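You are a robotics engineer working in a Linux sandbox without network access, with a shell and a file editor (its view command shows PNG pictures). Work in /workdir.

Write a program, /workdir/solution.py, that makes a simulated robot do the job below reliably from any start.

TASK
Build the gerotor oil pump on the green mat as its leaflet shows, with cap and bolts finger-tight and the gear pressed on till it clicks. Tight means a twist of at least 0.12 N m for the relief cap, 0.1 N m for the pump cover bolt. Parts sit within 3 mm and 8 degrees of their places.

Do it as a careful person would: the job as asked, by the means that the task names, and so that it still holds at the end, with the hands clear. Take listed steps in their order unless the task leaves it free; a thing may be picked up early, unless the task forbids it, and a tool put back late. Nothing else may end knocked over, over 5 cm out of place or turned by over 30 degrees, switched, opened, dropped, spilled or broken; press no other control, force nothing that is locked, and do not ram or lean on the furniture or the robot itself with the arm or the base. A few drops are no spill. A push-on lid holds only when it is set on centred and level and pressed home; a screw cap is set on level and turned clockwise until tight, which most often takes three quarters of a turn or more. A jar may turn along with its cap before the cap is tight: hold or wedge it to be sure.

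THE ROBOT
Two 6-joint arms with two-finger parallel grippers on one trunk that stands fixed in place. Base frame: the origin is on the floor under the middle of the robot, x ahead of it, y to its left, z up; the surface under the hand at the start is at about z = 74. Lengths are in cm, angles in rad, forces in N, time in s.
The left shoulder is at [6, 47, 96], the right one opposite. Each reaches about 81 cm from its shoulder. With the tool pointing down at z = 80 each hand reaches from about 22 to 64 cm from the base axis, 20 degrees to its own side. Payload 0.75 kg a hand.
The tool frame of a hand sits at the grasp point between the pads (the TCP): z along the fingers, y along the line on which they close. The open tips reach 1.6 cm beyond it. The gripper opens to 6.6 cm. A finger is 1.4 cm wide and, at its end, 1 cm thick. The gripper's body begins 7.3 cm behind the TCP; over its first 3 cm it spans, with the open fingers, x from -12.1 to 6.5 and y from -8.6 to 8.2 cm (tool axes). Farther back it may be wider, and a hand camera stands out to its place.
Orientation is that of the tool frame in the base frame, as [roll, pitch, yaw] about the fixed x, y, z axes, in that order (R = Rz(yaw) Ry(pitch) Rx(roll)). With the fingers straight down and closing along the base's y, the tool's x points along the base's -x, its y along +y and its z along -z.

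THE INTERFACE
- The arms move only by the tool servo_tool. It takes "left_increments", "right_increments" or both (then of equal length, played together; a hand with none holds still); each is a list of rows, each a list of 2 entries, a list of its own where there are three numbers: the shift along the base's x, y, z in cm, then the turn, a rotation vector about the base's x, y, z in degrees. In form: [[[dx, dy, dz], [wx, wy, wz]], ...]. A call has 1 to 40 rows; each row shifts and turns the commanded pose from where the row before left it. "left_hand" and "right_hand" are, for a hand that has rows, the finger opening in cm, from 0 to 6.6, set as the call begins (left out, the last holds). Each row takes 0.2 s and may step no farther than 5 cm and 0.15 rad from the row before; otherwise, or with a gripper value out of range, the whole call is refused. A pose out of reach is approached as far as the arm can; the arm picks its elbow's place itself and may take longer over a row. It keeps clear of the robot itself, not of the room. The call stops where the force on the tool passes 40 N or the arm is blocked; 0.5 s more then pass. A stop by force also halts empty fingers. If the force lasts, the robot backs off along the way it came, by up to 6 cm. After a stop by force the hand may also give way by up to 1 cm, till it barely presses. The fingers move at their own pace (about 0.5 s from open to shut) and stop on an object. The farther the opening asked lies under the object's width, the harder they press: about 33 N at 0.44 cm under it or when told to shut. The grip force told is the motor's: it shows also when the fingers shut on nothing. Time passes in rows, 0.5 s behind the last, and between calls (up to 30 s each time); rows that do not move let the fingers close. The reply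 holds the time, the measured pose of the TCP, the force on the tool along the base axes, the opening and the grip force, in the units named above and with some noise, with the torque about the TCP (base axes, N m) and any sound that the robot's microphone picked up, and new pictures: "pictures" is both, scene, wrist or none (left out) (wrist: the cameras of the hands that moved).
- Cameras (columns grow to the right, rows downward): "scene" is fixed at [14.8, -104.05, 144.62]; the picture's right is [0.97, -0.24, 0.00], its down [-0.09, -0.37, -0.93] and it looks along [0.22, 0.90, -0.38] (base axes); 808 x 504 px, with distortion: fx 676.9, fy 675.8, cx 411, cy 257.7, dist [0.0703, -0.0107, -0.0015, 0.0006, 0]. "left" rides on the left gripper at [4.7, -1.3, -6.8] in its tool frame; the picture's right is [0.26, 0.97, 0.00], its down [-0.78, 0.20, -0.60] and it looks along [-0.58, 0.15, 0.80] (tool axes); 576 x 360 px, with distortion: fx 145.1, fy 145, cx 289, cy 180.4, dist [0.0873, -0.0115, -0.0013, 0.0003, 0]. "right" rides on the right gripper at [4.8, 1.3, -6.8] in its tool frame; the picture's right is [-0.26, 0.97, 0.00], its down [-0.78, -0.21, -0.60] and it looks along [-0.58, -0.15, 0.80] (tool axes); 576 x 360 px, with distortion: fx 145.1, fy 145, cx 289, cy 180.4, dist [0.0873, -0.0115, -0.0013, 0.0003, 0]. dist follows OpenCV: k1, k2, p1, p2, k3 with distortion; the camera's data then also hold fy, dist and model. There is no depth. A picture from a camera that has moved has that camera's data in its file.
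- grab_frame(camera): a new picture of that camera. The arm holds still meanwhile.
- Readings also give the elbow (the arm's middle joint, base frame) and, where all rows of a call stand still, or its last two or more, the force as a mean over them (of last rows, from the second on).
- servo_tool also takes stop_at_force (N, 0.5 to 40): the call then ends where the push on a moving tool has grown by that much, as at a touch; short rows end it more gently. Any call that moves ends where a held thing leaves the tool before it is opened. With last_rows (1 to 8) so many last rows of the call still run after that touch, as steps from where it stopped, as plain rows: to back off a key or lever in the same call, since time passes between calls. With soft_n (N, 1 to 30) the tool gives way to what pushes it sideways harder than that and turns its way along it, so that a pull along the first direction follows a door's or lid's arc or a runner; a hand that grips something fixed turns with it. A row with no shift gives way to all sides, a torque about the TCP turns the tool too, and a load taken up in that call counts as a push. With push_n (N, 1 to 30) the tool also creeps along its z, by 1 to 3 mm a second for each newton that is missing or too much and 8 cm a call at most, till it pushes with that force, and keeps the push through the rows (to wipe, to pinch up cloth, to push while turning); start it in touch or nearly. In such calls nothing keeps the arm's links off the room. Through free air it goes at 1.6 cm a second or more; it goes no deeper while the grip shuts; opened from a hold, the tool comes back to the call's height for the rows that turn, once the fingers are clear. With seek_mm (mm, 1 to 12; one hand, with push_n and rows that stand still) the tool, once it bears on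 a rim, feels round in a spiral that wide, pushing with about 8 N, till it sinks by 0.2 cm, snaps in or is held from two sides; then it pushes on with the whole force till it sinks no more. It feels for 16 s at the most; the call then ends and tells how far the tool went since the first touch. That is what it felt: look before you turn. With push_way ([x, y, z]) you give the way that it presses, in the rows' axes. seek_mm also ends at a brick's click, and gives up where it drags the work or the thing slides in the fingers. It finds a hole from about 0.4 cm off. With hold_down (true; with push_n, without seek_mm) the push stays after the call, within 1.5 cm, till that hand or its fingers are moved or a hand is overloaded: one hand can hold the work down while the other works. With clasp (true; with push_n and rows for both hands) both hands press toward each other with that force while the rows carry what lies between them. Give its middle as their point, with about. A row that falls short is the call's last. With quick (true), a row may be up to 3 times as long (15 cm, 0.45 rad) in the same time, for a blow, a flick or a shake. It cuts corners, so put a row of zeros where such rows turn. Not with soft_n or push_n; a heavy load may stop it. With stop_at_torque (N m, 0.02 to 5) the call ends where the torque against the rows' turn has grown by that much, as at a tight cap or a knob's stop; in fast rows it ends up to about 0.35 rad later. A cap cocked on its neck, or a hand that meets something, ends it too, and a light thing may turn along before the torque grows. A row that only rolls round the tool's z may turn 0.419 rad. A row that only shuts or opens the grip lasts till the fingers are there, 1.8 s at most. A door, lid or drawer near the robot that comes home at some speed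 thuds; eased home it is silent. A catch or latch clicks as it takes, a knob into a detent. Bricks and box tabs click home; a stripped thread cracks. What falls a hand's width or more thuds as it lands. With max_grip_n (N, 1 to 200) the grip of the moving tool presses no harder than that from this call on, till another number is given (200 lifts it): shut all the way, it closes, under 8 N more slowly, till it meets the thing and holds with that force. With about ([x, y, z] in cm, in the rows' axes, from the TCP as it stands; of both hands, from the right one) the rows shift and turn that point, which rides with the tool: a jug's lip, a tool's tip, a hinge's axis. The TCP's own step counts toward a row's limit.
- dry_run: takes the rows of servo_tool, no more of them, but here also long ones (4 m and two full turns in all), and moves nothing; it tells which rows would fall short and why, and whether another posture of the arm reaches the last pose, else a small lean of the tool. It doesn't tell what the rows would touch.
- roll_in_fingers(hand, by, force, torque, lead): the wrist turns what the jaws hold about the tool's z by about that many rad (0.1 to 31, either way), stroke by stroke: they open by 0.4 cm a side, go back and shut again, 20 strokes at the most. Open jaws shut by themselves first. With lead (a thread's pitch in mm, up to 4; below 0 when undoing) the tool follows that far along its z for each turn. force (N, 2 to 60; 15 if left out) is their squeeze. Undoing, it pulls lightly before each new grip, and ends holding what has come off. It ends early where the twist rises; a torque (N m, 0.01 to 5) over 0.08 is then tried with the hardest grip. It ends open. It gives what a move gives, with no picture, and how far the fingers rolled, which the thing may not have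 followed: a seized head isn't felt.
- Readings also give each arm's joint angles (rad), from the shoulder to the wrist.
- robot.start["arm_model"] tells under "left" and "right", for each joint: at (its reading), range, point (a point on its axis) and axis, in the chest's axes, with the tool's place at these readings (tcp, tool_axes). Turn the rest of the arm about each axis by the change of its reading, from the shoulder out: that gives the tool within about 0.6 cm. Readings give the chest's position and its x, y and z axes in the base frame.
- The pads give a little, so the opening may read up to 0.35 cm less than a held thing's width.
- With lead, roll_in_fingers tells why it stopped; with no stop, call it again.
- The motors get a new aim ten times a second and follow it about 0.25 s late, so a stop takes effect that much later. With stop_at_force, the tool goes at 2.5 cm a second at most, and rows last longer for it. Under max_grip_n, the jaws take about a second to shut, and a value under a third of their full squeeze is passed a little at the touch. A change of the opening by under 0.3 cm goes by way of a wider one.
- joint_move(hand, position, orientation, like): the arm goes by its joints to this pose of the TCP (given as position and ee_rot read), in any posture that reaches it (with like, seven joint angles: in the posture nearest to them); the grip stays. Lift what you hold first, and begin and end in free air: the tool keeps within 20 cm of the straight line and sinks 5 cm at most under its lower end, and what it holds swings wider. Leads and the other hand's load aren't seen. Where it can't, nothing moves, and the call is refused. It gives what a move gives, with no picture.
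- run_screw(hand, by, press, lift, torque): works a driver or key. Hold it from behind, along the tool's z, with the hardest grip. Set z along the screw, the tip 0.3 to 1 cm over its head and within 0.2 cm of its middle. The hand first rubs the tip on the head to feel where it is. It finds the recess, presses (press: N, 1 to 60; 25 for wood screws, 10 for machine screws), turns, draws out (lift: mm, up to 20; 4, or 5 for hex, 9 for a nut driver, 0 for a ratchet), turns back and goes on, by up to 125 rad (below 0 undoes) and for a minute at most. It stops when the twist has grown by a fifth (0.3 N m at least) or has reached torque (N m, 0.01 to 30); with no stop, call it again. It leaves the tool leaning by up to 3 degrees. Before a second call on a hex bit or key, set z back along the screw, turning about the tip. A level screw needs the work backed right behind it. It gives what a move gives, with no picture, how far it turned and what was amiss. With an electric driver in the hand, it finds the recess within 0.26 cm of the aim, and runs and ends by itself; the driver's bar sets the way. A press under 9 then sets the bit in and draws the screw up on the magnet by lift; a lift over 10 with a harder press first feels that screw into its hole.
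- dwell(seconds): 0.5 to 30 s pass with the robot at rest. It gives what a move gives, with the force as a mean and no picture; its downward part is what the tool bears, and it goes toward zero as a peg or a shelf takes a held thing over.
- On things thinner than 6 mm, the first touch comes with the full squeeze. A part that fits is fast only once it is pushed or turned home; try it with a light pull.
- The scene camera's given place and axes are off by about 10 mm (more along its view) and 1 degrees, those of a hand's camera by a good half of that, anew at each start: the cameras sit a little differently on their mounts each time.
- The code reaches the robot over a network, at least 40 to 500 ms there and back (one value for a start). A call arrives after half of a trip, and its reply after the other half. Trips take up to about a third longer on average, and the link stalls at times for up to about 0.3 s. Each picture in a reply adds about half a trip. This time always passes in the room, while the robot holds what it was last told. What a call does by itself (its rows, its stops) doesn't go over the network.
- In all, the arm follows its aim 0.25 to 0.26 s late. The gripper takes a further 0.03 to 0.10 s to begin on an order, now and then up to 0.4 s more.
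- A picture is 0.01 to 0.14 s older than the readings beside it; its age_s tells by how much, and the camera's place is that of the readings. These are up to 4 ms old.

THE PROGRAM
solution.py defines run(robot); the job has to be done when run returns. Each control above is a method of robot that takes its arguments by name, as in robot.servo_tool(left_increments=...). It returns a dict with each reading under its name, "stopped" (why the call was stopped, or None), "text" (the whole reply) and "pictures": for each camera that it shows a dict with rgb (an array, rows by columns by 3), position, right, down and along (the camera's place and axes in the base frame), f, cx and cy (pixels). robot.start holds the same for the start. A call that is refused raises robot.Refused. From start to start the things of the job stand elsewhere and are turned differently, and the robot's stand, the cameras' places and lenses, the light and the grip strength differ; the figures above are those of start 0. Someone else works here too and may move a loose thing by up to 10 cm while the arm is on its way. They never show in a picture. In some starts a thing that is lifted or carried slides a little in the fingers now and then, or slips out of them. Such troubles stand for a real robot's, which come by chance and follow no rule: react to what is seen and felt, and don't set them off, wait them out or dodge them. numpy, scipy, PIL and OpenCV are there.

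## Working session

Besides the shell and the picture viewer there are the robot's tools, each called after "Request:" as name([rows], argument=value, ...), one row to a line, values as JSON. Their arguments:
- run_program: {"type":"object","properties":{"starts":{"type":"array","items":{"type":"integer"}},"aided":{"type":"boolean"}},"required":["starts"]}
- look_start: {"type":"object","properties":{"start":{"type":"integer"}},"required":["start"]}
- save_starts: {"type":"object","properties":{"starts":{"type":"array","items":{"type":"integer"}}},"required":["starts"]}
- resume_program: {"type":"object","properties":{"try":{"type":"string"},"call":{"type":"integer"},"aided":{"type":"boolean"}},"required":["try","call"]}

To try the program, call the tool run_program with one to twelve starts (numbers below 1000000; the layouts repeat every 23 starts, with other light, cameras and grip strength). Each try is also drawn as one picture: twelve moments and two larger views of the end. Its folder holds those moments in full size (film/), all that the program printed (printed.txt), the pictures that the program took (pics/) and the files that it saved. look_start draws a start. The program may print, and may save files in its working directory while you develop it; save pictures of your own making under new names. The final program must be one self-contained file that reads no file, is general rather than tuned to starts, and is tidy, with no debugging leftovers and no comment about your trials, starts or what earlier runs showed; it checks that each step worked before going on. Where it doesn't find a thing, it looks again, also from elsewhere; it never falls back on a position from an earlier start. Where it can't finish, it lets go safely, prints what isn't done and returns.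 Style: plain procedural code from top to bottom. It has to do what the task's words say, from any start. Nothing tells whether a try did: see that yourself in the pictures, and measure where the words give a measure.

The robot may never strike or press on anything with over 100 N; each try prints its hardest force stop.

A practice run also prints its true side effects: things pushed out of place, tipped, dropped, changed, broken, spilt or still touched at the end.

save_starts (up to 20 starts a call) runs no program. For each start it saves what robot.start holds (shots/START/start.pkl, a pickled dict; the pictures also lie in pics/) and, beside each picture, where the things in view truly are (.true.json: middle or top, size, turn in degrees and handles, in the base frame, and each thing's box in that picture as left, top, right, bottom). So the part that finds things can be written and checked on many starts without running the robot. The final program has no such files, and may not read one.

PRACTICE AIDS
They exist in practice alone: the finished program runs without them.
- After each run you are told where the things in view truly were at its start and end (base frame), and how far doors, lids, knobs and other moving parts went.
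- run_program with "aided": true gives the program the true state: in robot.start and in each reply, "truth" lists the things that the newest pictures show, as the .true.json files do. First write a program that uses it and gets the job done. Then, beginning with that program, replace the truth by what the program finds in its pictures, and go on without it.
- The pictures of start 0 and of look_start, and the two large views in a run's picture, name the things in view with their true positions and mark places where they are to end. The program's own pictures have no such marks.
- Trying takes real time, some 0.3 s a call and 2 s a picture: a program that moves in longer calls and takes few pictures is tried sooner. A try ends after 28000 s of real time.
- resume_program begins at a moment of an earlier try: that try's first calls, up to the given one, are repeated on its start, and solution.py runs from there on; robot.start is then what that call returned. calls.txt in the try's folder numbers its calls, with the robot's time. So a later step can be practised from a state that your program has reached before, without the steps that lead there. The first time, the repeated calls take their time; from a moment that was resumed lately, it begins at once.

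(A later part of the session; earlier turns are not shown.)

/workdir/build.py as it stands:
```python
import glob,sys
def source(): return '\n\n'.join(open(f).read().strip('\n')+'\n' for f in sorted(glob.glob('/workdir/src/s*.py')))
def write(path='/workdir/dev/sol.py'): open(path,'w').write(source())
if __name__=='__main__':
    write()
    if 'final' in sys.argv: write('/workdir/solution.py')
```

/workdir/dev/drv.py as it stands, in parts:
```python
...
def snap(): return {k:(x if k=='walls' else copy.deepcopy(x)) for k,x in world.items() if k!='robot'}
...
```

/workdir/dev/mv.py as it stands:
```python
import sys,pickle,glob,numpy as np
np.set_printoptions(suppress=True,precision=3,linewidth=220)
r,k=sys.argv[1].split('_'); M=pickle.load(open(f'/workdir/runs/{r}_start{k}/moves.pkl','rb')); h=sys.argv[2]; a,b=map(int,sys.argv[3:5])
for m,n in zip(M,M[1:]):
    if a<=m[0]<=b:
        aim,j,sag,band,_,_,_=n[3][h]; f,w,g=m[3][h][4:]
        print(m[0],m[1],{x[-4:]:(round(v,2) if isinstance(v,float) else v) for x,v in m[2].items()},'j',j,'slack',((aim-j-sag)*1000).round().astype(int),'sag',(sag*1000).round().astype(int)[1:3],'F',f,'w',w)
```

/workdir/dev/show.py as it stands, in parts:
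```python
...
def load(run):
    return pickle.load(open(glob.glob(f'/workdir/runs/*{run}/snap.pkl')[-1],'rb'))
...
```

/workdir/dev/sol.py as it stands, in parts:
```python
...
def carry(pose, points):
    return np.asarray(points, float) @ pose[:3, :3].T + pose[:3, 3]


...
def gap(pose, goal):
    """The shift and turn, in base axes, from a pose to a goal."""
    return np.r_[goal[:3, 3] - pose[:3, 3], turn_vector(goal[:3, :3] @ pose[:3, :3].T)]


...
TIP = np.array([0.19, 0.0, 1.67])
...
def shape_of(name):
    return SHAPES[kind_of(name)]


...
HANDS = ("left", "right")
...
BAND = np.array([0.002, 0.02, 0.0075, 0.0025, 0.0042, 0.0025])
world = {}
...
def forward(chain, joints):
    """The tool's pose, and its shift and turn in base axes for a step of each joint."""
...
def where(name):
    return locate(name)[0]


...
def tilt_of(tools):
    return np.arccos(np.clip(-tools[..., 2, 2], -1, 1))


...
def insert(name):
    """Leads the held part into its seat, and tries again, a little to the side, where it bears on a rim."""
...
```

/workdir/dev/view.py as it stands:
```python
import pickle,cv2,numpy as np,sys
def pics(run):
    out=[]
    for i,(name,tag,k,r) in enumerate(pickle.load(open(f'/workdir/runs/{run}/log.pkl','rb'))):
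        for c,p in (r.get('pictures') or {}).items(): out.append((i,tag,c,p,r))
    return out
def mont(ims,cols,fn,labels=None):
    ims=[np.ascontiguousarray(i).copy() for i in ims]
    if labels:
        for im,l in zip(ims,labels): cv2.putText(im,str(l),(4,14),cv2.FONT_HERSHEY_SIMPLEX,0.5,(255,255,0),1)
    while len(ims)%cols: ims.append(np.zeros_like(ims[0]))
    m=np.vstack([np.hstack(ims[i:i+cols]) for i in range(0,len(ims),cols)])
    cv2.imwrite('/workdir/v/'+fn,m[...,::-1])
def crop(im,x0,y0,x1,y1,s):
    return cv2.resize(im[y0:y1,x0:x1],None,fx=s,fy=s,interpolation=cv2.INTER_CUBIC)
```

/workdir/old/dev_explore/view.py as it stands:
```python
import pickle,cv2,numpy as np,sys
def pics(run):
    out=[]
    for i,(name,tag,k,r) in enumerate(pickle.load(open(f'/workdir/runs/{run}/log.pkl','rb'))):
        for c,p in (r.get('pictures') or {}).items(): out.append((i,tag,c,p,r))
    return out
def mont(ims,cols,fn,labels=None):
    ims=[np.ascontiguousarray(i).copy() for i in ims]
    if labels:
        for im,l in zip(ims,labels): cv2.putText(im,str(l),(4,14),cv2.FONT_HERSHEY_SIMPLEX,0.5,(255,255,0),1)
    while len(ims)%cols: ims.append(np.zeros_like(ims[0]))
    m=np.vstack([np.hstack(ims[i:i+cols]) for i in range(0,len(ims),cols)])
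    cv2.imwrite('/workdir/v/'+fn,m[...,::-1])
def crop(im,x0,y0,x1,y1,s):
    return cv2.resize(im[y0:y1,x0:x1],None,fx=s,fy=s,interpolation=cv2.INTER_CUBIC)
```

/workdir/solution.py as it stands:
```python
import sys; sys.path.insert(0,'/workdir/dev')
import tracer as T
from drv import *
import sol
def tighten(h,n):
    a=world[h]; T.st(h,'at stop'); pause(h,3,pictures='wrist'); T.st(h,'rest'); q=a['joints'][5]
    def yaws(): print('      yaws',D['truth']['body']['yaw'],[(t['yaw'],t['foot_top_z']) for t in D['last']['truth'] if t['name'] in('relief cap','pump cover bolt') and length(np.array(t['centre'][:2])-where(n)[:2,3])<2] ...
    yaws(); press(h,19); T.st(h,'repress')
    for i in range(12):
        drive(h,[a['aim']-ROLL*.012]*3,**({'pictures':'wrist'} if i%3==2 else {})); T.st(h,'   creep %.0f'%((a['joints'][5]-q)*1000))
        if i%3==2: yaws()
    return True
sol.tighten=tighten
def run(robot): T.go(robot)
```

```bash
cd /workdir && python3 dev/mv.py 019_7 left 74 104 | cut -c1-200; grep STOP runs/019_start7/out.txt | head -1; grep -m2 -A3 "passed its limit" runs/019_start7/calls.txt | cut -c1-600; sed -n 80,84p runs/019_start7/calls.txt | cut -c1-400
```

```text
74 153.0 {} j [ 0.756  1.109  0.721 -0.157  1.104  0.621] slack [ 4 22 -6 -3  2  1] sag [ -8 -28] F [5.3, -5.8, 3.0] w 2.53
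75 154.2 {} j [ 0.756  1.109  0.722 -0.157  1.103  0.62 ] slack [ 0  0 -1  0  1  1] sag [ -8 -28] F [-0.6, 0.3, -0.9] w 2.53
76 155.2 {'ures': 'wrist'} j [ 0.756  1.108  0.724 -0.157  1.102  0.621] slack [ 0  1 -3  0  2  0] sag [ -8 -28] F [-0.7, 0.0, -1.3] w 2.53
77 157.4 {'hand': 0.0} j [ 0.756  1.105  0.729 -0.156  1.097  0.621] slack [ 0  4 -8 -1  7  0] sag [ -8 -28] F [-1.9, 1.5, 0.1] w 1.31
78 158.5 {'ures': 'wrist'} j [ 0.756  1.107  0.726 -0.158  1.1    0.623] slack [-1  2 -6  1  4 -2] sag [ -8 -28] F [-1.4, 1.3, 0.1] w 1.31
79 160.0 {} j [ 0.756  1.106  0.723 -0.155  1.118  0.618] slack [ -1 -25  -7   0   0   0] sag [-11 -28] F [13.0, -13.8, -6.4] w 1.31
80 161.5 {} j [ 0.756  1.104  0.714 -0.152  1.144  0.611] slack [ -1 -29  -4  -4  -2   2] sag [-32 -26] F [11.2, -11.2, -12.4] w 1.3
81 162.5 {} j [ 0.755  1.102  0.718 -0.152  1.133  0.611] slack [0 0 0 0 0 0] sag [0 0] F [-3.9, 4.9, -2.0] w 1.3
82 163.7 {} j [ 0.754  1.104  0.716 -0.15   1.136  0.61 ] slack [ 0 -2  2 -1 -2  1] sag [0 0] F [-3.5, 3.9, -0.5] w 1.3
83 165.1 {} j [ 0.755  1.104  0.716 -0.152  1.137  0.612] slack [-1 -2  2  1 -3 -1] sag [0 0] F [-4.6, 3.9, -1.8] w 1.3
84 166.3 {} j [ 0.755  1.104  0.709 -0.148  1.158  0.609] slack [ -1 -29  -5   0   1  -2] sag [-12   1] F [-5.3, 4.5, -8.8] w 1.3
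85 168.2 {} j [ 0.756  1.101  0.677 -0.151  1.207  0.599] slack [  2 -29   2  -1   3   0] sag [-51  13] F [7.1, -6.0, -14.9] w 1.3
86 170.4 {} j [ 0.753  1.102  0.621 -0.14   1.275  0.583] slack [0 0 0 0 0 0] sag [0 0] F [-1.1, 0.8, -1.3] w 1.3
87 171.6 {} j [ 0.753  1.102  0.622 -0.14   1.274  0.583] slack [ 0  0 -1  0  1  0] sag [0 0] F [-1.0, 1.3, -0.6] w 1.3
88 173.1 {} j [ 0.753  1.101  0.626 -0.14   1.271  0.583] slack [ 0  1 -5  0  4 -1] sag [0 0] F [-1.5, 1.9, -0.6] w 1.3
89 174.3 {} j [ 0.754  1.102  0.601 -0.137  1.302  0.581] slack [ -1 -29   0   0   0  -2] sag [-9  7] F [-6.7, 6.1, -8.8] w 1.3
90 175.7 {} j [ 0.753  1.1    0.563 -0.136  1.352  0.572] slack [ -3 -29  -2  -3   3  -2] sag [-36  21] F [0.4, -0.9, -11.7] w 1.3
91 177.0 {} j [ 0.752  1.094  0.589 -0.136  1.34   0.572] slack [0 0 0 0 0 0] sag [0 0] F [-19.9, 19.0, -3.7] w 1.3
92 178.2 {} j [ 0.752  1.096  0.585 -0.136  1.342  0.572] slack [ 0 -2  4  0 -2  0] sag [0 0] F [-18.6, 16.9, -3.8] w 1.3
93 179.6 {} j [ 0.752  1.097  0.583 -0.136  1.344  0.571] slack [ 0 -3  6  0 -3  0] sag [0 0] F [-16.2, 16.5, -4.0] w 1.3
94 180.8 {} j [ 0.753  1.1    0.578 -0.136  1.374  0.571] slack [ -1 -29   9   3  -2  -3] sag [-17   3] F [-2.3, 2.4, -10.3] w 1.3
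95 182.8 {} j [ 0.753  1.098  0.574 -0.135  1.393  0.569] slack [0 0 0 0 0 0] sag [0 0] F [8.1, -7.8, -1.4] w 1.3
96 184.0 {} j [ 0.753  1.101  0.57  -0.134  1.397  0.568] slack [ 0 -3  4 -1 -3  1] sag [0 0] F [6.7, -6.7, -2.3] w 1.3
97 185.4 {} j [ 0.753  1.098  0.576 -0.134  1.393  0.568] slack [ 0 -1 -1 -1  0  1] sag [0 0] F [5.5, -5.0, -2.0] w 1.3
98 186.7 {} j [ 0.753  1.097  0.575 -0.134  1.41   0.567] slack [  0 -29  11   3   1  -3] sag [-17   7] F [21.0, -19.6, -8.5] w 1.3
99 188.8 {} j [ 0.752  1.097  0.575 -0.131  1.453  0.556] slack [0 0 0 0 0 0] sag [0 0] F [0.3, -0.2, -2.8] w 1.3
100 190.1 {} j [ 0.753  1.097  0.574 -0.131  1.454  0.556] slack [ 0 -1  1  0  0  0] sag [0 0] F [-6.0, 5.5, -3.1] w 1.3
101 191.5 {} j [ 0.753  1.098  0.574 -0.131  1.453  0.556] slack [ 0 -1  1  0  0  0] sag [0 0] F [-5.5, 4.4, -3.3] w 1.3
102 192.7 {} j [ 0.752  1.095  0.577 -0.128  1.47   0.554] slack [  0 -29  11   0   0  -2] sag [-18   7] F [10.2, -9.0, -8.0] w 1.3
103 194.5 {} j [ 0.754  1.053  0.584 -0.133  1.512  0.549] slack [  1 -29  11  -2   1  -2] sag [-32  14] F [0.2, 1.0, -11.4] w 1.3
104 196.7 {} j [ 0.754  0.99   0.551 -0.128  1.587  0.538] slack [ -3 -29  11   1   4   0] sag [-56  63] F [0.1, -0.5, -11.2] w 1.3
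   STOP 81 stopped in row 1 (left hand): the force on the tool passed its limit at 40 N (the readings are from after the 
80 161.5 s servo_tool
81 162.5 s servo_tool
82 163.7 s servo_tool
83 165.1 s servo_tool
84 166.3 s servo_tool
```

```bash
cd /workdir && cat > dev/t_force.py <<'E'
import sys,pickle,glob,numpy as np
np.set_printoptions(suppress=True,precision=1,linewidth=220)
R=[]
for f in glob.glob('/workdir/runs/01[5-9]*/moves.pkl'):
    M=pickle.load(open(f,'rb'))
    for m,n in zip(M,M[1:]):
        for h in m[3]:
            if len(m[3][h])<7: continue
            j0,j=m[3][h][1],n[3][h][1]; F=m[3][h][4]
            if F is None or np.abs(j-j0).max()<0.01: continue
            b=-j[0]*(1 if h=='left' else 1)
            R.append([j[1],j[2],j[1]-j0[1],j[2]-j0[2],np.hypot(F[0],F[1]),F[2],np.linalg.norm(F)])
R=np.array(R); print(len(R))
for lo,hi in((.3,.6),(.6,.7),(.7,.8),(.8,.9),(.9,1.1),(1.1,1.4),(1.4,2.5)):
    for ss,se in((-1,-1),(-1,1),(1,-1),(1,1)):
        k=(R[:,1]>lo)&(R[:,1]<hi)&(R[:,2]*ss>.005)&(R[:,3]*se>.005)
        if k.sum(): print(lo,hi,ss,se,k.sum(),'Fr',np.percentile(R[k,4],[50,90,100]),'Fz',np.percentile(R[k,5],[0,50,100]))
E
python3 dev/t_force.py; grep -h "STOP\|passed" runs/019_start7/printed.txt | head -2; grep -rl "passed its limit" runs/*/out.txt; grep -h -m1 "Trouble: the left arm was stopped" runs/019_start7/out.txt
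```

```text
1901
0.3 0.6 -1 -1 9 Fr [ 3.5  9.3 13.6] Fz [-11.2  -6.4  -0.3]
0.3 0.6 -1 1 2 Fr [14.3 24.9 27.5] Fz [-11.4  -7.6  -3.7]
0.3 0.6 1 -1 11 Fr [23.7 26.6 28.2] Fz [-12.7 -10.7  -7.6]
0.6 0.7 -1 -1 4 Fr [ 4.6 18.3 24.1] Fz [-8.2 -7.3 -5.1]
0.6 0.7 -1 1 3 Fr [17.5 25.9 27.9] Fz [-6.5 -4.7 -1.9]
0.6 0.7 1 -1 9 Fr [25.  28.1 29.7] Fz [-9.7 -1.3  4. ]
0.6 0.7 1 1 3 Fr [1.7 5.7 6.7] Fz [2.6 4.3 5. ]
0.7 0.8 -1 -1 9 Fr [ 3.3  8.1 22.6] Fz [-8.6 -7.1 -6.3]
0.7 0.8 -1 1 3 Fr [29.2 30.3 30.6] Fz [-6.7 -5.4 -1.2]
0.7 0.8 1 -1 17 Fr [22.2 26.8 29. ] Fz [-9.1 -2.3  5. ]
0.7 0.8 1 1 3 Fr [4.9 5.1 5.1] Fz [3.5 3.6 4.7]
0.8 0.9 -1 -1 14 Fr [ 3.1  6.6 12.2] Fz [-9.  -7.6 -6.2]
0.8 0.9 -1 1 5 Fr [26.8 29.4 30.2] Fz [-7.7 -7.1 -1.5]
0.8 0.9 1 -1 30 Fr [22.5 25.5 27. ] Fz [-10.7  -7.    5. ]
0.8 0.9 1 1 18 Fr [6.1 7.1 8. ] Fz [2.8 4.5 5.4]
0.9 1.1 -1 -1 37 Fr [ 3.8  6.  23. ] Fz [-11.4  -7.9  -5.3]
0.9 1.1 -1 1 34 Fr [22.2 24.7 25.8] Fz [-7.3 -5.5 17.3]
0.9 1.1 1 -1 138 Fr [19.3 21.5 24. ] Fz [-8.7 -3.2 11.9]
0.9 1.1 1 1 34 Fr [ 5.7 14.9 19. ] Fz [-0.2  4.2  9.8]
1.1 1.4 -1 -1 51 Fr [2.6 3.6 6.5] Fz [-13.2  -7.7  -6.5]
1.1 1.4 -1 1 80 Fr [19.9 21.7 24.3] Fz [-9.1  0.2 12.8]
1.1 1.4 1 -1 107 Fr [16.8 19.6 26.2] Fz [-3.9  0.7 20.7]
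1.1 1.4 1 1 43 Fr [ 4.6  5.8 14. ] Fz [-0.4  3.7 11.1]
1.4 2.5 -1 -1 68 Fr [2.5 3.2 3.7] Fz [-11.1  -8.2  -6.6]
1.4 2.5 -1 1 134 Fr [14.5 16.8 18.1] Fz [-9.1  1.4  7.1]
1.4 2.5 1 -1 39 Fr [14.2 15.  20.2] Fz [-2.4 -0.7  9.8]
1.4 2.5 1 1 46 Fr [3.8 4.6 5.2] Fz [1.6 4.7 6.3]
runs/013_start52/out.txt
runs/013_start75/out.txt
runs/016_start6/out.txt
runs/019_start7/out.txt
Trouble: the left arm was stopped: stopped in row 1 (left hand): the force on the tool passed its limit at 40 N (the readings are from after the stop); the commanded pose is now the measured one @81
```

```bash
cd /workdir && python3 dev/mv.py 019_6 left 100 122 | cut -c1-200; python3 dev/mv.py 019_7 left 62 75 | cut -c1-200;  python3 dev/mv.py 019_7 left 104 112 | cut -c1-200
```

```text
100 343.5 {} j [ 0.752  0.962  0.969 -0.027  1.219  0.401] slack [-3 24 -9  6  1 -4] sag [ -6 -20] F [-5.0, 4.2, 3.6] w 2.51
101 344.9 {} j [ 0.751  0.971  0.966 -0.025  1.212  0.399] slack [-3 23 -5  4  0 -2] sag [ -6 -20] F [-3.3, 2.8, 3.7] w 2.51
102 346.0 {} j [ 0.751  0.977  0.966 -0.027  1.216  0.4  ] slack [-4 21 -5  5  3 -3] sag [ -6 -20] F [-16.8, 14.6, 3.7] w 2.53
103 347.3 {} j [ 0.751  0.977  0.965 -0.029  1.217  0.4  ] slack [ 0  0  0  2 -1 -1] sag [ -6 -20] F [8.1, -7.8, -0.1] w 2.52
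104 348.5 {'ures': 'wrist'} j [ 0.751  0.977  0.965 -0.029  1.217  0.4  ] slack [ 0  0  0  2 -1 -1] sag [ -6 -20] F [7.2, -7.0, 0.2] w 2.52
105 350.7 {'hand': 0.0} j [ 0.752  0.977  0.966 -0.029  1.216  0.392] slack [-1  0  0  2  0  7] sag [ -6 -20] F [4.8, -4.2, -0.2] w 0.84
106 351.8 {'ures': 'wrist'} j [ 0.752  0.977  0.966 -0.029  1.216  0.392] slack [-1  0  0  2  0  7] sag [ -6 -20] F [5.5, -5.0, 0.4] w 0.84
107 353.9 {} j [ 0.75   0.976  0.96  -0.026  1.234  0.396] slack [  0 -25  -7  -1   0   4] sag [ -9 -19] F [-7.8, 4.8, -7.7] w 0.84
108 355.4 {} j [ 0.751  0.965  0.96  -0.037  1.252  0.394] slack [  2 -29  10   3   3  -4] sag [-23 -19] F [16.8, -15.4, -11.2] w 0.83
109 357.4 {} j [ 0.752  0.925  0.943 -0.028  1.285  0.385] slack [  2 -28  -1   2   2   2] sag [-23 -17] F [13.1, -11.7, -10.1] w 0.83
110 359.4 {} j [ 0.67   0.714  1.335 -0.033  1.098  0.294] slack [ -2 -29   8  -1  -4  -2] sag [-19  -8] F [17.0, -14.1, -8.9] w 0.83
111 360.7 {} j [ 0.668  0.742  1.364 -0.031  1.055  0.281] slack [-1 28  2  1 -3  2] sag [-19 -13] F [2.6, -2.2, 1.8] w 0.83
112 361.9 {'ures': 'wrist'} j [ 0.669  0.744  1.364 -0.032  1.053  0.282] slack [-1 26  2  1 -1  2] sag [-19 -13] F [2.5, -1.7, 1.4] w 0.83
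113 364.4 {} j [ 0.671  0.758  1.366 -0.03   1.035  0.282] slack [ 1 22  0  0 -6  2] sag [-19 -13] F [-0.7, -0.1, -0.5] w 0.83
114 365.8 {} j [ 0.667  0.77   1.365 -0.026  1.018  0.277] slack [ 1 24  1 -4 -8  7] sag [-19 -13] F [-2.0, 0.7, 0.5] w 0.83
115 367.2 {} j [ 0.667  0.775  1.368 -0.026  1.004  0.276] slack [ 3 30 -2 -4 -7  8] sag [-19 -13] F [-3.3, 3.6, 3.3] w 0.84
116 368.6 {} j [ 0.667  0.778  1.365 -0.029  1.003  0.275] slack [  4  34   1  -1 -13   8] sag [-19 -13] F [-2.8, 4.0, 10.8] w 0.84
117 369.9 {} j [ 0.667  0.778  1.365 -0.029  1.003  0.275] slack [  6  39   1  -1 -16   8] sag [-19 -13] F [-3.8, 5.6, 13.0] w 0.83
118 371.2 {} j [ 0.667  0.778  1.366 -0.029  1.003  0.273] slack [ 0  0 -1  0  0  2] sag [-19 -13] F [7.0, -5.5, -2.6] w 0.83
119 373.8 {'hand': 2.13} j [ 0.667  0.777  1.366 -0.029  1.003  0.273] slack [ 0  1 -1  0  1  2] sag [-19 -13] F [1.9, 0.0, -0.5] w 2.17
120 375.2 {} j [ 0.667  0.749  1.367 -0.028  1.016  0.273] slack [  0 -17  -7  -1   5  -1] sag [-15 -14] F [-0.4, 0.9, -7.3] w 2.17
121 377.2 {} j [ 0.667  0.7    1.356 -0.029  1.084  0.276] slack [ -2 -20  -9  -1   6  -1] sag [-11 -15] F [-2.9, 1.6, -7.4] w 2.17
122 378.4 {'ures': 'wrist'} j [ 0.667  0.7    1.352 -0.029  1.088  0.275] slack [ -2 -20  -6  -1   3  -1] sag [-11 -15] F [-1.2, 0.8, -8.2] w 2.17
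62 133.0 {'ures': 'wrist'} j [ 0.667  0.837  1.134  0.002  1.16  -0.055] slack [ -1 -21  -9  -4   3  -1] sag [-15  -4] F [-0.6, 0.4, -6.6] w 6.59
63 135.0 {} j [ 0.668  0.795  1.107  0.002  1.228 -0.055] slack [ -2 -22  -8  -4   5   2] sag [-16  -3] F [-1.1, -0.6, -6.9] w 6.59
64 137.0 {'hand': 6.6} j [ 0.754  0.96   0.837 -0.005  0.984 -0.041] slack [  3  22 -10  -4  -5   3] sag [ -5 -32] F [-14.7, 15.0, 1.7] w 6.59
65 138.0 {'ures': 'wrist'} j [ 0.754  0.964  0.829 -0.005  0.984 -0.041] slack [ 3 18 -2 -4 -5  3] sag [ -5 -32] F [-14.8, 13.9, 0.9] w 6.59
66 142.8 {'hand': 2.5} j [ 0.764  1.029  0.675 -0.161  1.224  0.613] slack [ -1  22 -10  -4   5   3] sag [ -7 -28] F [-18.5, 19.0, -0.2] w 2.53
67 143.8 {'hand': 2.5} j [ 0.763  1.043  0.685 -0.151  1.211  0.611] slack [-3 20 10  1 -6 -4] sag [ -8 -28] F [0.0, -1.7, 2.6] w 2.53
68 144.8 {'ures': 'wrist'} j [ 0.762  1.043  0.687 -0.15   1.211  0.613] slack [-2 19  9  0 -6 -5] sag [ -8 -28] F [-1.5, 0.5, 2.4] w 2.53
69 147.0 {} j [ 0.758  1.079  0.704 -0.161  1.154  0.623] slack [-3 21 10  0 -6 -2] sag [ -8 -28] F [2.9, -3.9, 3.5] w 2.53
70 148.0 {'ures': 'wrist'} j [ 0.758  1.081  0.706 -0.157  1.153  0.623] slack [-3 19  8 -3 -5 -2] sag [ -8 -28] F [4.4, -4.2, 3.9] w 2.53
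71 149.6 {} j [ 0.755  1.087  0.71  -0.158  1.143  0.622] slack [-1 22  4 -3 -4  0] sag [ -8 -28] F [3.8, -5.3, 3.3] w 2.53
72 150.8 {} j [ 0.755  1.099  0.71  -0.158  1.137  0.624] slack [ 3 19  4 -2 -8 -2] sag [ -8 -28] F [-5.4, 5.2, 3.9] w 2.53
73 152.0 {} j [ 0.756  1.108  0.709 -0.157  1.131  0.622] slack [  3  18   5  -3 -15   0] sag [ -8 -28] F [-9.4, 9.5, 3.8] w 2.53
74 153.0 {} j [ 0.756  1.109  0.721 -0.157  1.104  0.621] slack [ 4 22 -6 -3  2  1] sag [ -8 -28] F [5.3, -5.8, 3.0] w 2.53
75 154.2 {} j [ 0.756  1.109  0.722 -0.157  1.103  0.62 ] slack [ 0  0 -1  0  1  1] sag [ -8 -28] F [-0.6, 0.3, -0.9] w 2.53
104 196.7 {} j [ 0.754  0.99   0.551 -0.128  1.587  0.538] slack [ -3 -29  11   1   4   0] sag [-56  63] F [0.1, -0.5, -11.2] w 1.3
105 198.8 {} j [ 0.754  0.854  0.6   -0.132  1.654  0.526] slack [ -2 -29  11  -1   4  -1] sag [-48  64] F [20.0, -19.5, -1.9] w 1.3
106 201.2 {} j [ 0.753  0.767  0.797  0.014  1.33  -0.036] slack [  3 -29  11   3  -4  -3] sag [-39  45] F [22.2, -21.0, -1.2] w 1.3
107 202.2 {'ures': 'wrist'} j [ 0.753  0.767  0.8    0.015  1.328 -0.039] slack [  3 -28   8   2  -2   0] sag [-39  45] F [21.5, -19.1, -0.5] w 1.3
108 206.4 {} j [ 0.755  0.754  0.456  0.013  1.677 -0.036] slack [  1 -29 -11  -2   4   3] sag [-94 172] F [9.6, -9.6, -3.2] w 1.3
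109 207.7 {} j [ 0.809  0.485  0.998 -0.005  1.301 -0.04 ] slack [  3 -29  11  -3  -4   3] sag [-43  60] F [15.5, -16.4, 2.0] w 1.3
110 208.6 {'ures': 'wrist'} j [ 0.807  0.482  1.006 -0.003  1.298 -0.041] slack [  4 -26   3  -4  -1   4] sag [-43  60] F [16.5, -16.3, 1.4] w 1.3
111 211.2 {} j [ 0.765  0.731  0.536 -0.014  1.743 -0.027] slack [ -3  29 -11   1   4  -2] sag [-80 123] F [-17.7, 15.8, -12.5] w 1.31
112 214.0 {} j [ 0.759  0.631  1.14  -0.002  1.243 -0.035] slack [ -1 -29  11   1  -4  -2] sag [-24  32] F [16.8, -16.0, -4.5] w 1.3
```

```bash
cd /workdir && grep " pic " runs/019_start7/out.txt | awk '$4>=66 && $4<=104' | cut -c1-150; cat dev/show.py
```

```text
  pic 15 call 68 left body:0.76/361/1 cover:0.81/283/1 outer rotor:0.70/219/1
  pic 16 call 70 left body:0.70/341/0 cover:0.77/249/1 outer rotor:0.67/222/0
  pic 17 call 76 left body:0.66/319/1 outer rotor:0.64/212/0 cover:0.73/224/1
  pic 18 call 78 left body:0.66/284/6 outer rotor:0.65/212/1 cover:0.73/236/0
import sys,pickle,glob
from sol import *
from view import mont
def load(run):
    return pickle.load(open(glob.glob(f'/workdir/runs/*{run}/snap.pkl')[-1],'rb'))
def restore(s,key='after'):
    import copy
    world.clear(); world.update(copy.deepcopy(s.get(key,s['world']))); return hand_view(s['hand'],s['picture'])
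def draw(s,c=(288,130),h=(110,90),sc=2.6,key='after',dots=True):
    v=restore(s,key); cam=v['back']@inverse(where(v['hand']))
    M=np.array([[sc,0,-(c[0]-h[0])*sc],[0,sc,-(c[1]-h[1])*sc]],float)
    im=cv2.warpAffine(s['picture']['rgb'],M,(int(2*h[0]*sc),int(2*h[1]*sc)),flags=cv2.INTER_CUBIC)
    for n,col in zip(THINGS,[(255,0,0),(0,255,255),(255,0,255),(255,128,0),(0,0,255),(255,0,255),(0,90,255),(0,0,255),(0,0,255),(0,255,255),(0,255,255)]):
        if known(n) and dots:
            for p in outline_in(v,cam@where(n),edges_of(v,n))['pixels']:
                q=M@np.r_[p,1]; cv2.circle(im,(int(q[0]*16),int(q[1]*16)),10,col,-1,cv2.LINE_AA,4)
    return im
if __name__=='__main__':
    S=load(sys.argv[1]); ids=[int(a) for a in sys.argv[2].split(',')]; mode=sys.argv[3] if len(sys.argv)>3 else ''
    k={}
    if 'f' in mode: k=dict(c=(288,180),h=(288,180),sc=1)
    if 'w' in mode: k=dict(c=(288,110),h=(200,110),sc=1.5)
    if 'z' in mode: k=dict(c=(288,140),h=(55,50),sc=4.4)
    mont([draw(S[i],dots='n' not in mode,key='world' if 'b' in mode else 'after',**k) for i in ids],min(len(ids),3 if 'z' in mode else 2),'a.png',ids)
```

```bash
cd /workdir/dev && export OMP_NUM_THREADS=1 OPENBLAS_NUM_THREADS=1 && python3 show.py 019_start7 16,18,19,20 w
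```

```text
(no output)
```

View /workdir/v/a.png

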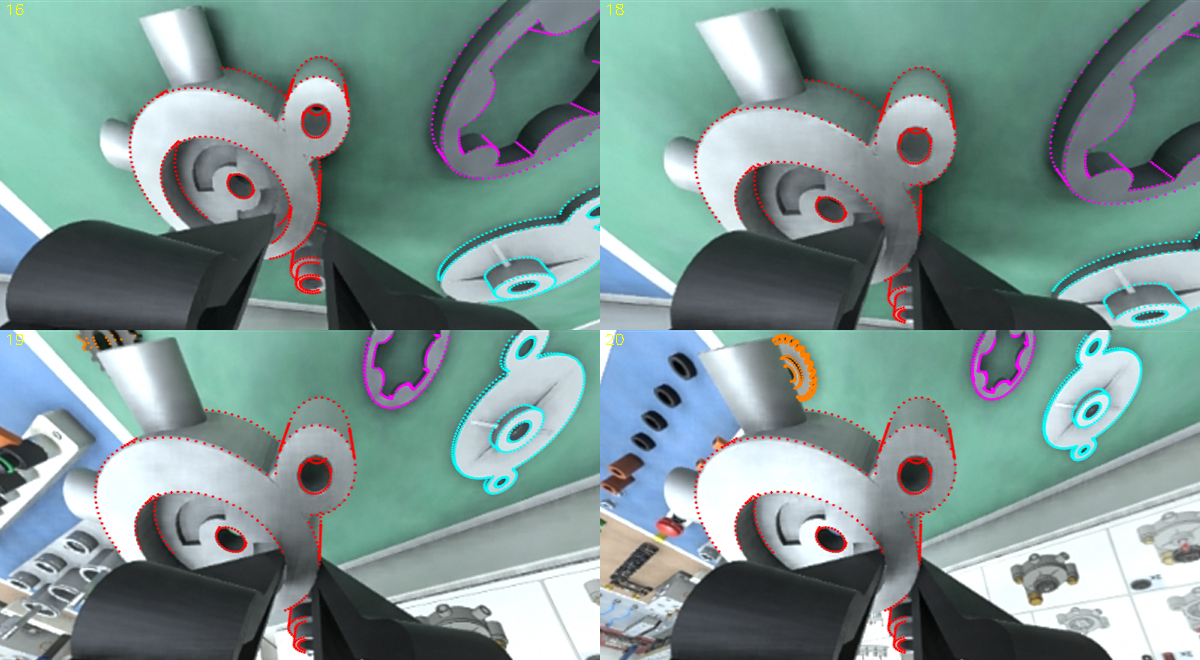

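```bash
cd /workdir && cat dev/mock.py dev/mock.sh; cat > dev/t_sag.py <<'E'
import sys,pickle,glob,numpy as np
sys.path.insert(0,'/workdir/dev')
from sol import *
np.set_printoptions(suppress=True,precision=2,linewidth=220)
E=[]
for f in sorted(glob.glob('/workdir/runs/018*/moves.pkl')+glob.glob('/workdir/runs/019_start1*/moves.pkl')+glob.glob('/workdir/runs/019_start6/moves.pkl')):
    M=pickle.load(open(f,'rb')); S=pickle.load(open(f.replace('moves','snap'),'rb'))[0]['world']
    for h in HANDS:
        ch=S[h]['chain']; obs=[]
        for m,n in zip(M,M[1:]):
            j0=m[3][h][1]; aim,j,sag,band=n[3][h][:4]; d=j-j0
            if abs(d[1])>.05 and abs(d[2])>.05 and (m[3][h][5]>5.8 or 2.4<m[3][h][5]<2.6):
                way=np.sign(d)*(abs(d)>.01)
                obs.append((j,aim-way*BAND*[1,1.05,1.05,1,1,1]))
        if len(obs)<5: continue
        G=np.array([gap(forward(ch,j)[0],forward(ch,a)[0]) for j,a in obs]); Q=np.array([a-j for j,a in obs]); J=np.array([j for j,a in obs])
        Wr=np.array([(forward(ch,a)[0]-forward(ch,j)[0])[:3]@[0,0,-20,1] for j,a in obs])
        ej=[];ec=[]
        for i in range(1,len(obs)):
            r=forward(ch,J[i])[1]; ej.append(r@(Q[i]-Q[i-1])); ec.append(G[i]-G[i-1])
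        print(f[14:-10],h,len(obs),'mean',G.mean(0)*[1,1,1,57,57,57],'sd',G.std(0)*[1,1,1,57,57,57],'rms joint',np.sqrt((np.array(ej)[:,:3]**2).mean(0)),'cart',np.sqrt((np.array(ec)[:,:3]**2).mean(0)))
E
python3 build.py && python3 dev/t_sag.py
```

```text
"""kinematic mock of the planner: no robot, no vision"""
from lay import *
LOG=[]
def _move(hand,goal,opening=None,**k):
    j=sol.joints_for(hand,goal)
    if j is None: raise RuntimeError(f'{hand} unreachable {goal[:3,3]}')
    a=world[hand]
    if opening is not None: a['opening']=opening
    pts=obstacles(M['skip']); r=min(room_round(forward(a['chain'],q)[0],gripper_boxes(a['opening']),pts) for q in np.linspace(a['joints'],j,12))
    if r<.05: LOG.append(f'!room {r:.2f} {M["now"]} at {goal[:3,3].round()}')
    a['joints']=a['aim']=j
M={'skip':[],'now':''}
def _lower(hand,goal,point=TIP,force=4):
    world[hand]['joints']=sol.joints_for(hand,goal); return 0.
def _pause(hand,rows=1,opening=None,**k):
    if opening is not None: world[hand]['opening']=opening if opening else HOLDS[kind_of(M['now'])][1]-.1
    return {}
def _inspect(n):
    M['skip']=[]; M['now']=n
    v=view_of(top_of(n),12) or view_of(top_of(n),17)
    if not v: LOG.append('!no view '+n)
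_pick=sol.pick
def pick(h,n,g):
    M['now']=n; M['skip']=[n,world['parent'][n]]; LOG.append(f"{n[:3]}{n[-1] if 'bolt' in n else ''}:{h[0]}{np.degrees(tilt_of(where(n)@g)):.0f}"); _pick(h,n,g)
_put=sol.put
def put(h,n,p): LOG[-1]+='>'; _put(h,n,p)
sol.pick=pick; sol.put=put
sol.move=_move; sol.lower=_lower; sol.pause=_pause; sol.inspect=_inspect
sol.settle=lambda h,g,*a,**k:None
sol.press=lambda *a,**k:None
sol.picture_by=lambda h:{'hand':h}
sol.measure=lambda *a:True
def build(k,prep=None):
    LOG.clear(); load(k)
    if prep: prep()
    t=time.time(); choose_arm(); LOG.append(world['main']); ims=[top(k,3.0,(230,255))]
    try:
        call_on(world['main']); sol.place_body(); ims.append(top(k,3.0,(230,255)))
        for n in SEATS:
            sol.fetch(n); M['skip']=['body']+children_of('body'); seat=sol.insert(n); LOG[-1]+='/%.1f'%postures(world['main'],where(world['main']))[1][3]; sol.let_go(world['main'],n,'body',seat)
    except RuntimeError as e: LOG.append('!! '+str(e))
    print(k,' '.join(LOG),'%.0fs'%(time.time()-t)); return ims[-1]
if __name__=='__main__':
    ks=[int(a) for a in sys.argv[1:]] or range(23)
    ims=[build(k) for k in ks]; ims+=[ims[0]*0]*(-len(ims)%6)
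    cv2.imwrite('../v/m%d.png'%ks[0],np.vstack([np.hstack(ims[i:i+6]) for i in range(0,len(ims),6)])[...,::-1])
#!/bin/bash
cd /workdir/dev; export OMP_NUM_THREADS=1 OPENBLAS_NUM_THREADS=1
(python3 mock.py 0 1 2 3 4 5 6 7 8 9 10 11 > /tmp/m1.txt 2>&1 &  python3 mock.py 12 13 14 15 16 17 18 19 20 21 22 > /tmp/m2.txt 2>&1; wait); cat /tmp/m1.txt /tmp/m2.txt | sed 's#/-\?0\.[01]##g'
python3 -c "
import cv2,numpy as np
cv2.imwrite('../v/a.png',np.vstack([cv2.imread('../v/m0.png'),cv2.imread('../v/m12.png')]))"
018_start0 left 6 mean [ 0.11 -0.13  0.39 -0.38 -1.08  0.07] sd [0.16 0.13 0.55 0.37 0.34 0.16] rms joint [0.3  0.2  0.65] cart [0.24 0.22 0.78]
018_start0 right 6 mean [ 0.16  0.12  0.52  0.5  -0.93 -0.13] sd [0.16 0.1  0.5  0.32 0.46 0.08] rms joint [0.15 0.16 0.32] cart [0.16 0.14 0.68]
018_start10 left 6 mean [ 0.18 -0.23  0.36 -0.37 -1.11 -0.  ] sd [0.1  0.08 0.57 0.23 0.4  0.2 ] rms joint [0.23 0.19 0.67] cart [0.12 0.12 0.72]
018_start10 right 6 mean [ 0.11  0.11  0.66  0.39 -1.   -0.27] sd [0.18 0.07 0.7  0.46 0.53 0.14] rms joint [0.25 0.08 0.7 ] cart [0.29 0.11 0.9 ]
018_start14 left 6 mean [ 0.08 -0.01  0.44 -0.41 -0.94 -0.  ] sd [0.14 0.03 0.53 0.35 0.51 0.16] rms joint [0.28 0.06 0.7 ] cart [0.22 0.04 0.74]
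018_start14 right 6 mean [ 0.14  0.08  0.38  0.34 -1.05 -0.01] sd [0.13 0.05 0.54 0.42 0.45 0.15] rms joint [0.17 0.09 0.48] cart [0.21 0.04 0.77]
018_start15 left 6 mean [ 0.11 -0.03  0.62 -0.73 -0.81 -0.07] sd [0.15 0.07 0.58 0.4  0.53 0.11] rms joint [0.23 0.09 0.73] cart [0.2  0.08 0.76]
018_start15 right 6 mean [ 0.15  0.21  0.39  0.21 -1.02  0.02] sd [0.07 0.08 0.54 0.46 0.54 0.13] rms joint [0.09 0.18 0.46] cart [0.08 0.11 0.72]
018_start16 left 6 mean [ 0.13 -0.08  0.27 -0.44 -1.02  0.17] sd [0.08 0.03 0.55 0.38 0.4  0.16] rms joint [0.26 0.13 0.74] cart [0.13 0.04 0.8 ]
018_start16 right 6 mean [ 0.2   0.16  0.64  0.49 -1.   -0.14] sd [0.13 0.07 0.57 0.33 0.59 0.1 ] rms joint [0.15 0.06 0.56] cart [0.18 0.07 0.79]
018_start17 left 12 mean [ 0.25 -0.22  0.17 -0.48 -1.29  0.1 ] sd [0.11 0.12 0.57 0.41 0.59 0.15] rms joint [0.23 0.17 0.82] cart [0.18 0.14 0.88]
018_start17 right 12 mean [ 0.17  0.1   0.67  0.59 -0.96 -0.05] sd [0.1  0.12 0.56 0.44 0.6  0.18] rms joint [0.12 0.17 0.62] cart [0.15 0.19 0.83]
018_start18 left 12 mean [ 0.2  -0.09  0.56 -0.58 -1.29  0.06] sd [0.17 0.09 0.57 0.35 0.54 0.15] rms joint [0.3  0.15 0.66] cart [0.28 0.14 0.84]
018_start18 right 13 mean [ 0.17  0.17  0.35  0.36 -1.22 -0.04] sd [0.11 0.14 0.53 0.33 0.47 0.18] rms joint [0.23 0.19 0.51] cart [0.16 0.18 0.78]
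018_start3 left 12 mean [ 0.11 -0.04  0.4  -0.6  -0.98 -0.03] sd [0.12 0.06 0.61 0.46 0.58 0.16] rms joint [0.24 0.12 0.8 ] cart [0.21 0.09 0.93]
018_start3 right 13 mean [ 0.15  0.1   0.51  0.52 -1.09 -0.04] sd [0.1  0.1  0.56 0.3  0.51 0.24] rms joint [0.13 0.17 0.59] cart [0.15 0.16 0.86]
018_start5 left 6 mean [ 0.23 -0.17  0.5  -0.57 -1.12  0.15] sd [0.07 0.07 0.52 0.36 0.49 0.06] rms joint [0.23 0.13 0.8 ] cart [0.13 0.11 0.77]
018_start5 right 6 mean [ 0.13  0.13  0.54  0.43 -1.17 -0.14] sd [0.12 0.12 0.46 0.34 0.5  0.13] rms joint [0.16 0.09 0.43] cart [0.17 0.1  0.68]
018_start9 left 13 mean [ 0.11 -0.17  0.08 -0.41 -0.89  0.13] sd [0.14 0.14 0.54 0.47 0.5  0.2 ] rms joint [0.32 0.25 0.8 ] cart [0.22 0.18 0.93]
018_start9 right 12 mean [ 0.21  0.14  0.56  0.5  -1.   -0.06] sd [0.14 0.09 0.56 0.38 0.5  0.19] rms joint [0.24 0.15 0.67] cart [0.23 0.13 0.81]
019_start12 left 11 mean [ 0.07 -0.07  0.18 -0.55 -1.    0.09] sd [0.16 0.23 0.78 0.58 0.52 0.22] rms joint [0.6  0.47 0.73] cart [0.22 0.32 0.77]
019_start12 right 8 mean [ 0.14  0.09  0.74  0.81 -0.93 -0.1 ] sd [0.16 0.14 0.5  0.42 0.47 0.1 ] rms joint [0.16 0.18 0.74] cart [0.24 0.22 0.85]
019_start13 left 7 mean [ 0.19 -0.19  0.07 -0.14 -1.05  0.12] sd [0.1  0.07 0.64 0.42 0.5  0.25] rms joint [0.29 0.11 0.78] cart [0.18 0.11 0.94]
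019_start13 right 10 mean [ 0.3   0.16  0.76  0.68 -1.05 -0.07] sd [0.21 0.11 0.55 0.4  0.59 0.14] rms joint [0.17 0.14 0.77] cart [0.22 0.15 0.83]
019_start6 left 25 mean [ 0.14 -0.17  0.68 -0.68 -0.98  0.11] sd [0.16 0.16 0.53 0.48 0.42 0.14] rms joint [0.21 0.13 0.67] cart [0.21 0.14 0.8 ]
019_start6 right 21 mean [ 0.08  0.12  0.28  0.66 -1.13 -0.15] sd [0.16 0.17 0.63 0.53 0.51 0.17] rms joint [0.34 0.26 0.61] cart [0.23 0.25 0.93]
```

```bash
cd /workdir/dev && cat > t_z.py <<'E'
import pickle,copy
from sol import *
np.set_printoptions(suppress=True,precision=2,linewidth=220)
M=pickle.load(open('/workdir/runs/019_start7/moves.pkl','rb')); S=pickle.load(open('/workdir/runs/019_start7/snap.pkl','rb'))
W=S[18]['after']; world.update(copy.deepcopy(W)); h='left'; a=world[h]
for m,n in zip(M,M[1:]):
    if 77<=m[0]<=106:
        aim,j=n[3][h][:2]; a['joints']=j; P=where(h); B=where('body'); pts=carry(B,shape_of('body')['edges'][:,:3])
        g=gap(forward(a['chain'],j)[0],forward(a['chain'],aim)[0])
        print(m[0],'tip',carry(P,TIP),'tilt %.0f'%np.degrees(tilt_of(P)),'body low %.2f'%pts[:,2].min(),'aim-meas',g*[1,1,1,57,57,57],m[3][h][4])
E
python3 t_z.py; ls ../runs/019_start7 ../runs/019_start7/film
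```

```text
77 tip [53.76  6.02 75.49] tilt 15 body low 73.98 aim-meas [ 0.56 -0.52  1.39 -1.09 -1.03  0.13] [-1.9, 1.5, 0.1]
78 tip [53.76  6.02 75.49] tilt 15 body low 73.98 aim-meas [ 0.56 -0.52  1.39 -1.2  -1.01  0.1 ] [-1.4, 1.3, 0.1]
79 tip [53.53  6.19 75.54] tilt 14 body low 73.95 aim-meas [ 1.05 -0.95  3.42 -2.68 -2.61  0.17] [13.0, -13.8, -6.4]
80 tip [53.34  6.35 75.89] tilt 13 body low 74.19 aim-meas [ 1.35 -1.14  4.89 -3.6  -3.9   0.29] [11.2, -11.2, -12.4]
81 tip [53.49  6.32 75.88] tilt 14 body low 74.24 aim-meas [0. 0. 0. 0. 0. 0.] [-3.9, 4.9, -2.0]
82 tip [53.48  6.33 75.85] tilt 13 body low 74.20 aim-meas [ 0.01 -0.01  0.03 -0.02 -0.11  0.  ] [-3.5, 3.9, -0.5]
83 tip [53.45  6.34 75.82] tilt 13 body low 74.16 aim-meas [ 0.04 -0.01  0.06 -0.13 -0.09 -0.03] [-4.6, 3.9, -1.8]
84 tip [53.21  6.47 76.01] tilt 13 body low 74.24 aim-meas [ 0.61 -0.53  2.68 -1.72 -1.89 -0.06] [-5.3, 4.5, -8.8]
85 tip [53.17  6.61 77.04] tilt 12 body low 75.14 aim-meas [ 0.69 -0.8   4.52 -2.91 -3.14 -0.11] [7.1, -6.0, -14.9]
86 tip [53.17  6.62 78.59] tilt 11 body low 76.60 aim-meas [0. 0. 0. 0. 0. 0.] [-1.1, 0.8, -1.3]
87 tip [53.16  6.62 78.56] tilt 11 body low 76.57 aim-meas [ 0.01  0.    0.03 -0.    0.   -0.  ] [-1.0, 1.3, -0.6]
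88 tip [53.15  6.64 78.51] tilt 11 body low 76.52 aim-meas [ 0.02 -0.02  0.08 -0.    0.   -0.  ] [-1.5, 1.9, -0.6]
89 tip [53.04  6.62 79.13] tilt 11 body low 77.09 aim-meas [ 0.37 -0.3   2.17 -1.37 -1.5  -0.13] [-6.7, 6.1, -8.8]
90 tip [53.01  6.72 80.42] tilt 11 body low 78.30 aim-meas [ 0.6  -0.23  3.47 -2.01 -2.5  -0.02] [0.4, -0.9, -11.7]
91 tip [52.83  6.96 79.93] tilt 10 body low 77.74 aim-meas [0. 0. 0. 0. 0. 0.] [-19.9, 19.0, -3.7]
92 tip [52.84  6.94 79.94] tilt 10 body low 77.75 aim-meas [-0.01  0.02 -0.01 -0.    0.   -0.  ] [-18.6, 16.9, -3.8]
93 tip [52.85  6.93 79.95] tilt 10 body low 77.76 aim-meas [-0.02  0.03 -0.02 -0.    0.   -0.  ] [-16.2, 16.5, -4.0]
94 tip [52.41  7.31 79.86] tilt 9 body low 77.46 aim-meas [ 0.39 -0.41  2.48 -1.86 -1.74 -0.25] [-2.3, 2.4, -10.3]
95 tip [52.17  7.5  80.08] tilt 9 body low 77.58 aim-meas [0. 0. 0. 0. 0. 0.] [8.1, -7.8, -1.4]
96 tip [52.17  7.51 80.04] tilt 9 body low 77.53 aim-meas [ 0.   -0.01  0.04 -0.02 -0.11  0.  ] [6.7, -6.7, -2.3]
97 tip [52.15  7.53 80.  ] tilt 9 body low 77.49 aim-meas [ 0.02 -0.03  0.08 -0.02 -0.11  0.  ] [5.5, -5.0, -2.0]
98 tip [51.92  7.73 80.11] tilt 8 body low 77.50 aim-meas [ 0.1  -0.21  2.19 -1.2  -1.07 -0.19] [21.0, -19.6, -8.5]
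99 tip [51.22  8.37 80.08] tilt 7 body low 77.14 aim-meas [0. 0. 0. 0. 0. 0.] [0.3, -0.2, -2.8]
100 tip [51.22  8.36 80.07] tilt 7 body low 77.13 aim-meas [ 0.    0.01  0.01  0.    0.   -0.  ] [-6.0, 5.5, -3.1]
101 tip [51.22  8.36 80.05] tilt 7 body low 77.11 aim-meas [ 0.    0.01  0.03 -0.    0.    0.  ] [-5.5, 4.4, -3.3]
102 tip [50.88  8.61 80.08] tilt 7 body low 77.01 aim-meas [ 0.19 -0.19  2.22 -1.22 -1.28 -0.13] [10.2, -9.0, -8.0]
103 tip [50.57  8.88 82.44] tilt 7 body low 79.32 aim-meas [ 0.29 -0.32  2.83 -1.95 -2.16 -0.24] [0.2, 1.0, -11.4]
104 tip [50.34  8.96 87.08] tilt 7 body low 84.11 aim-meas [ 0.13  0.2   2.75 -2.08 -2.21  0.07] [0.1, -0.5, -11.2]
105 tip [49.24 10.16 93.43] tilt 8 body low 90.59 aim-meas [-0.29  0.54  2.07 -1.33 -1.43  0.1 ] [20.0, -19.5, -1.9]
106 tip [49.66  5.69 92.81] tilt 14 body low 91.26 aim-meas [-0.34  0.17  2.25 -1.07 -2.54 -0.35] [22.2, -21.0, -1.2]
../runs/019_start7:
calls.txt
film
film.png
moves.pkl
out.txt
pics
printed.txt
snap.pkl
solution.py

../runs/019_start7/film:
00_0s.png
01_27s.png
02_48s.png
03_72s.png
04_96s.png
05_117s.png
06_143s.png
07_171s.png
08_201s.png
09_242s.png
10_285s.png
11_328s.png
```

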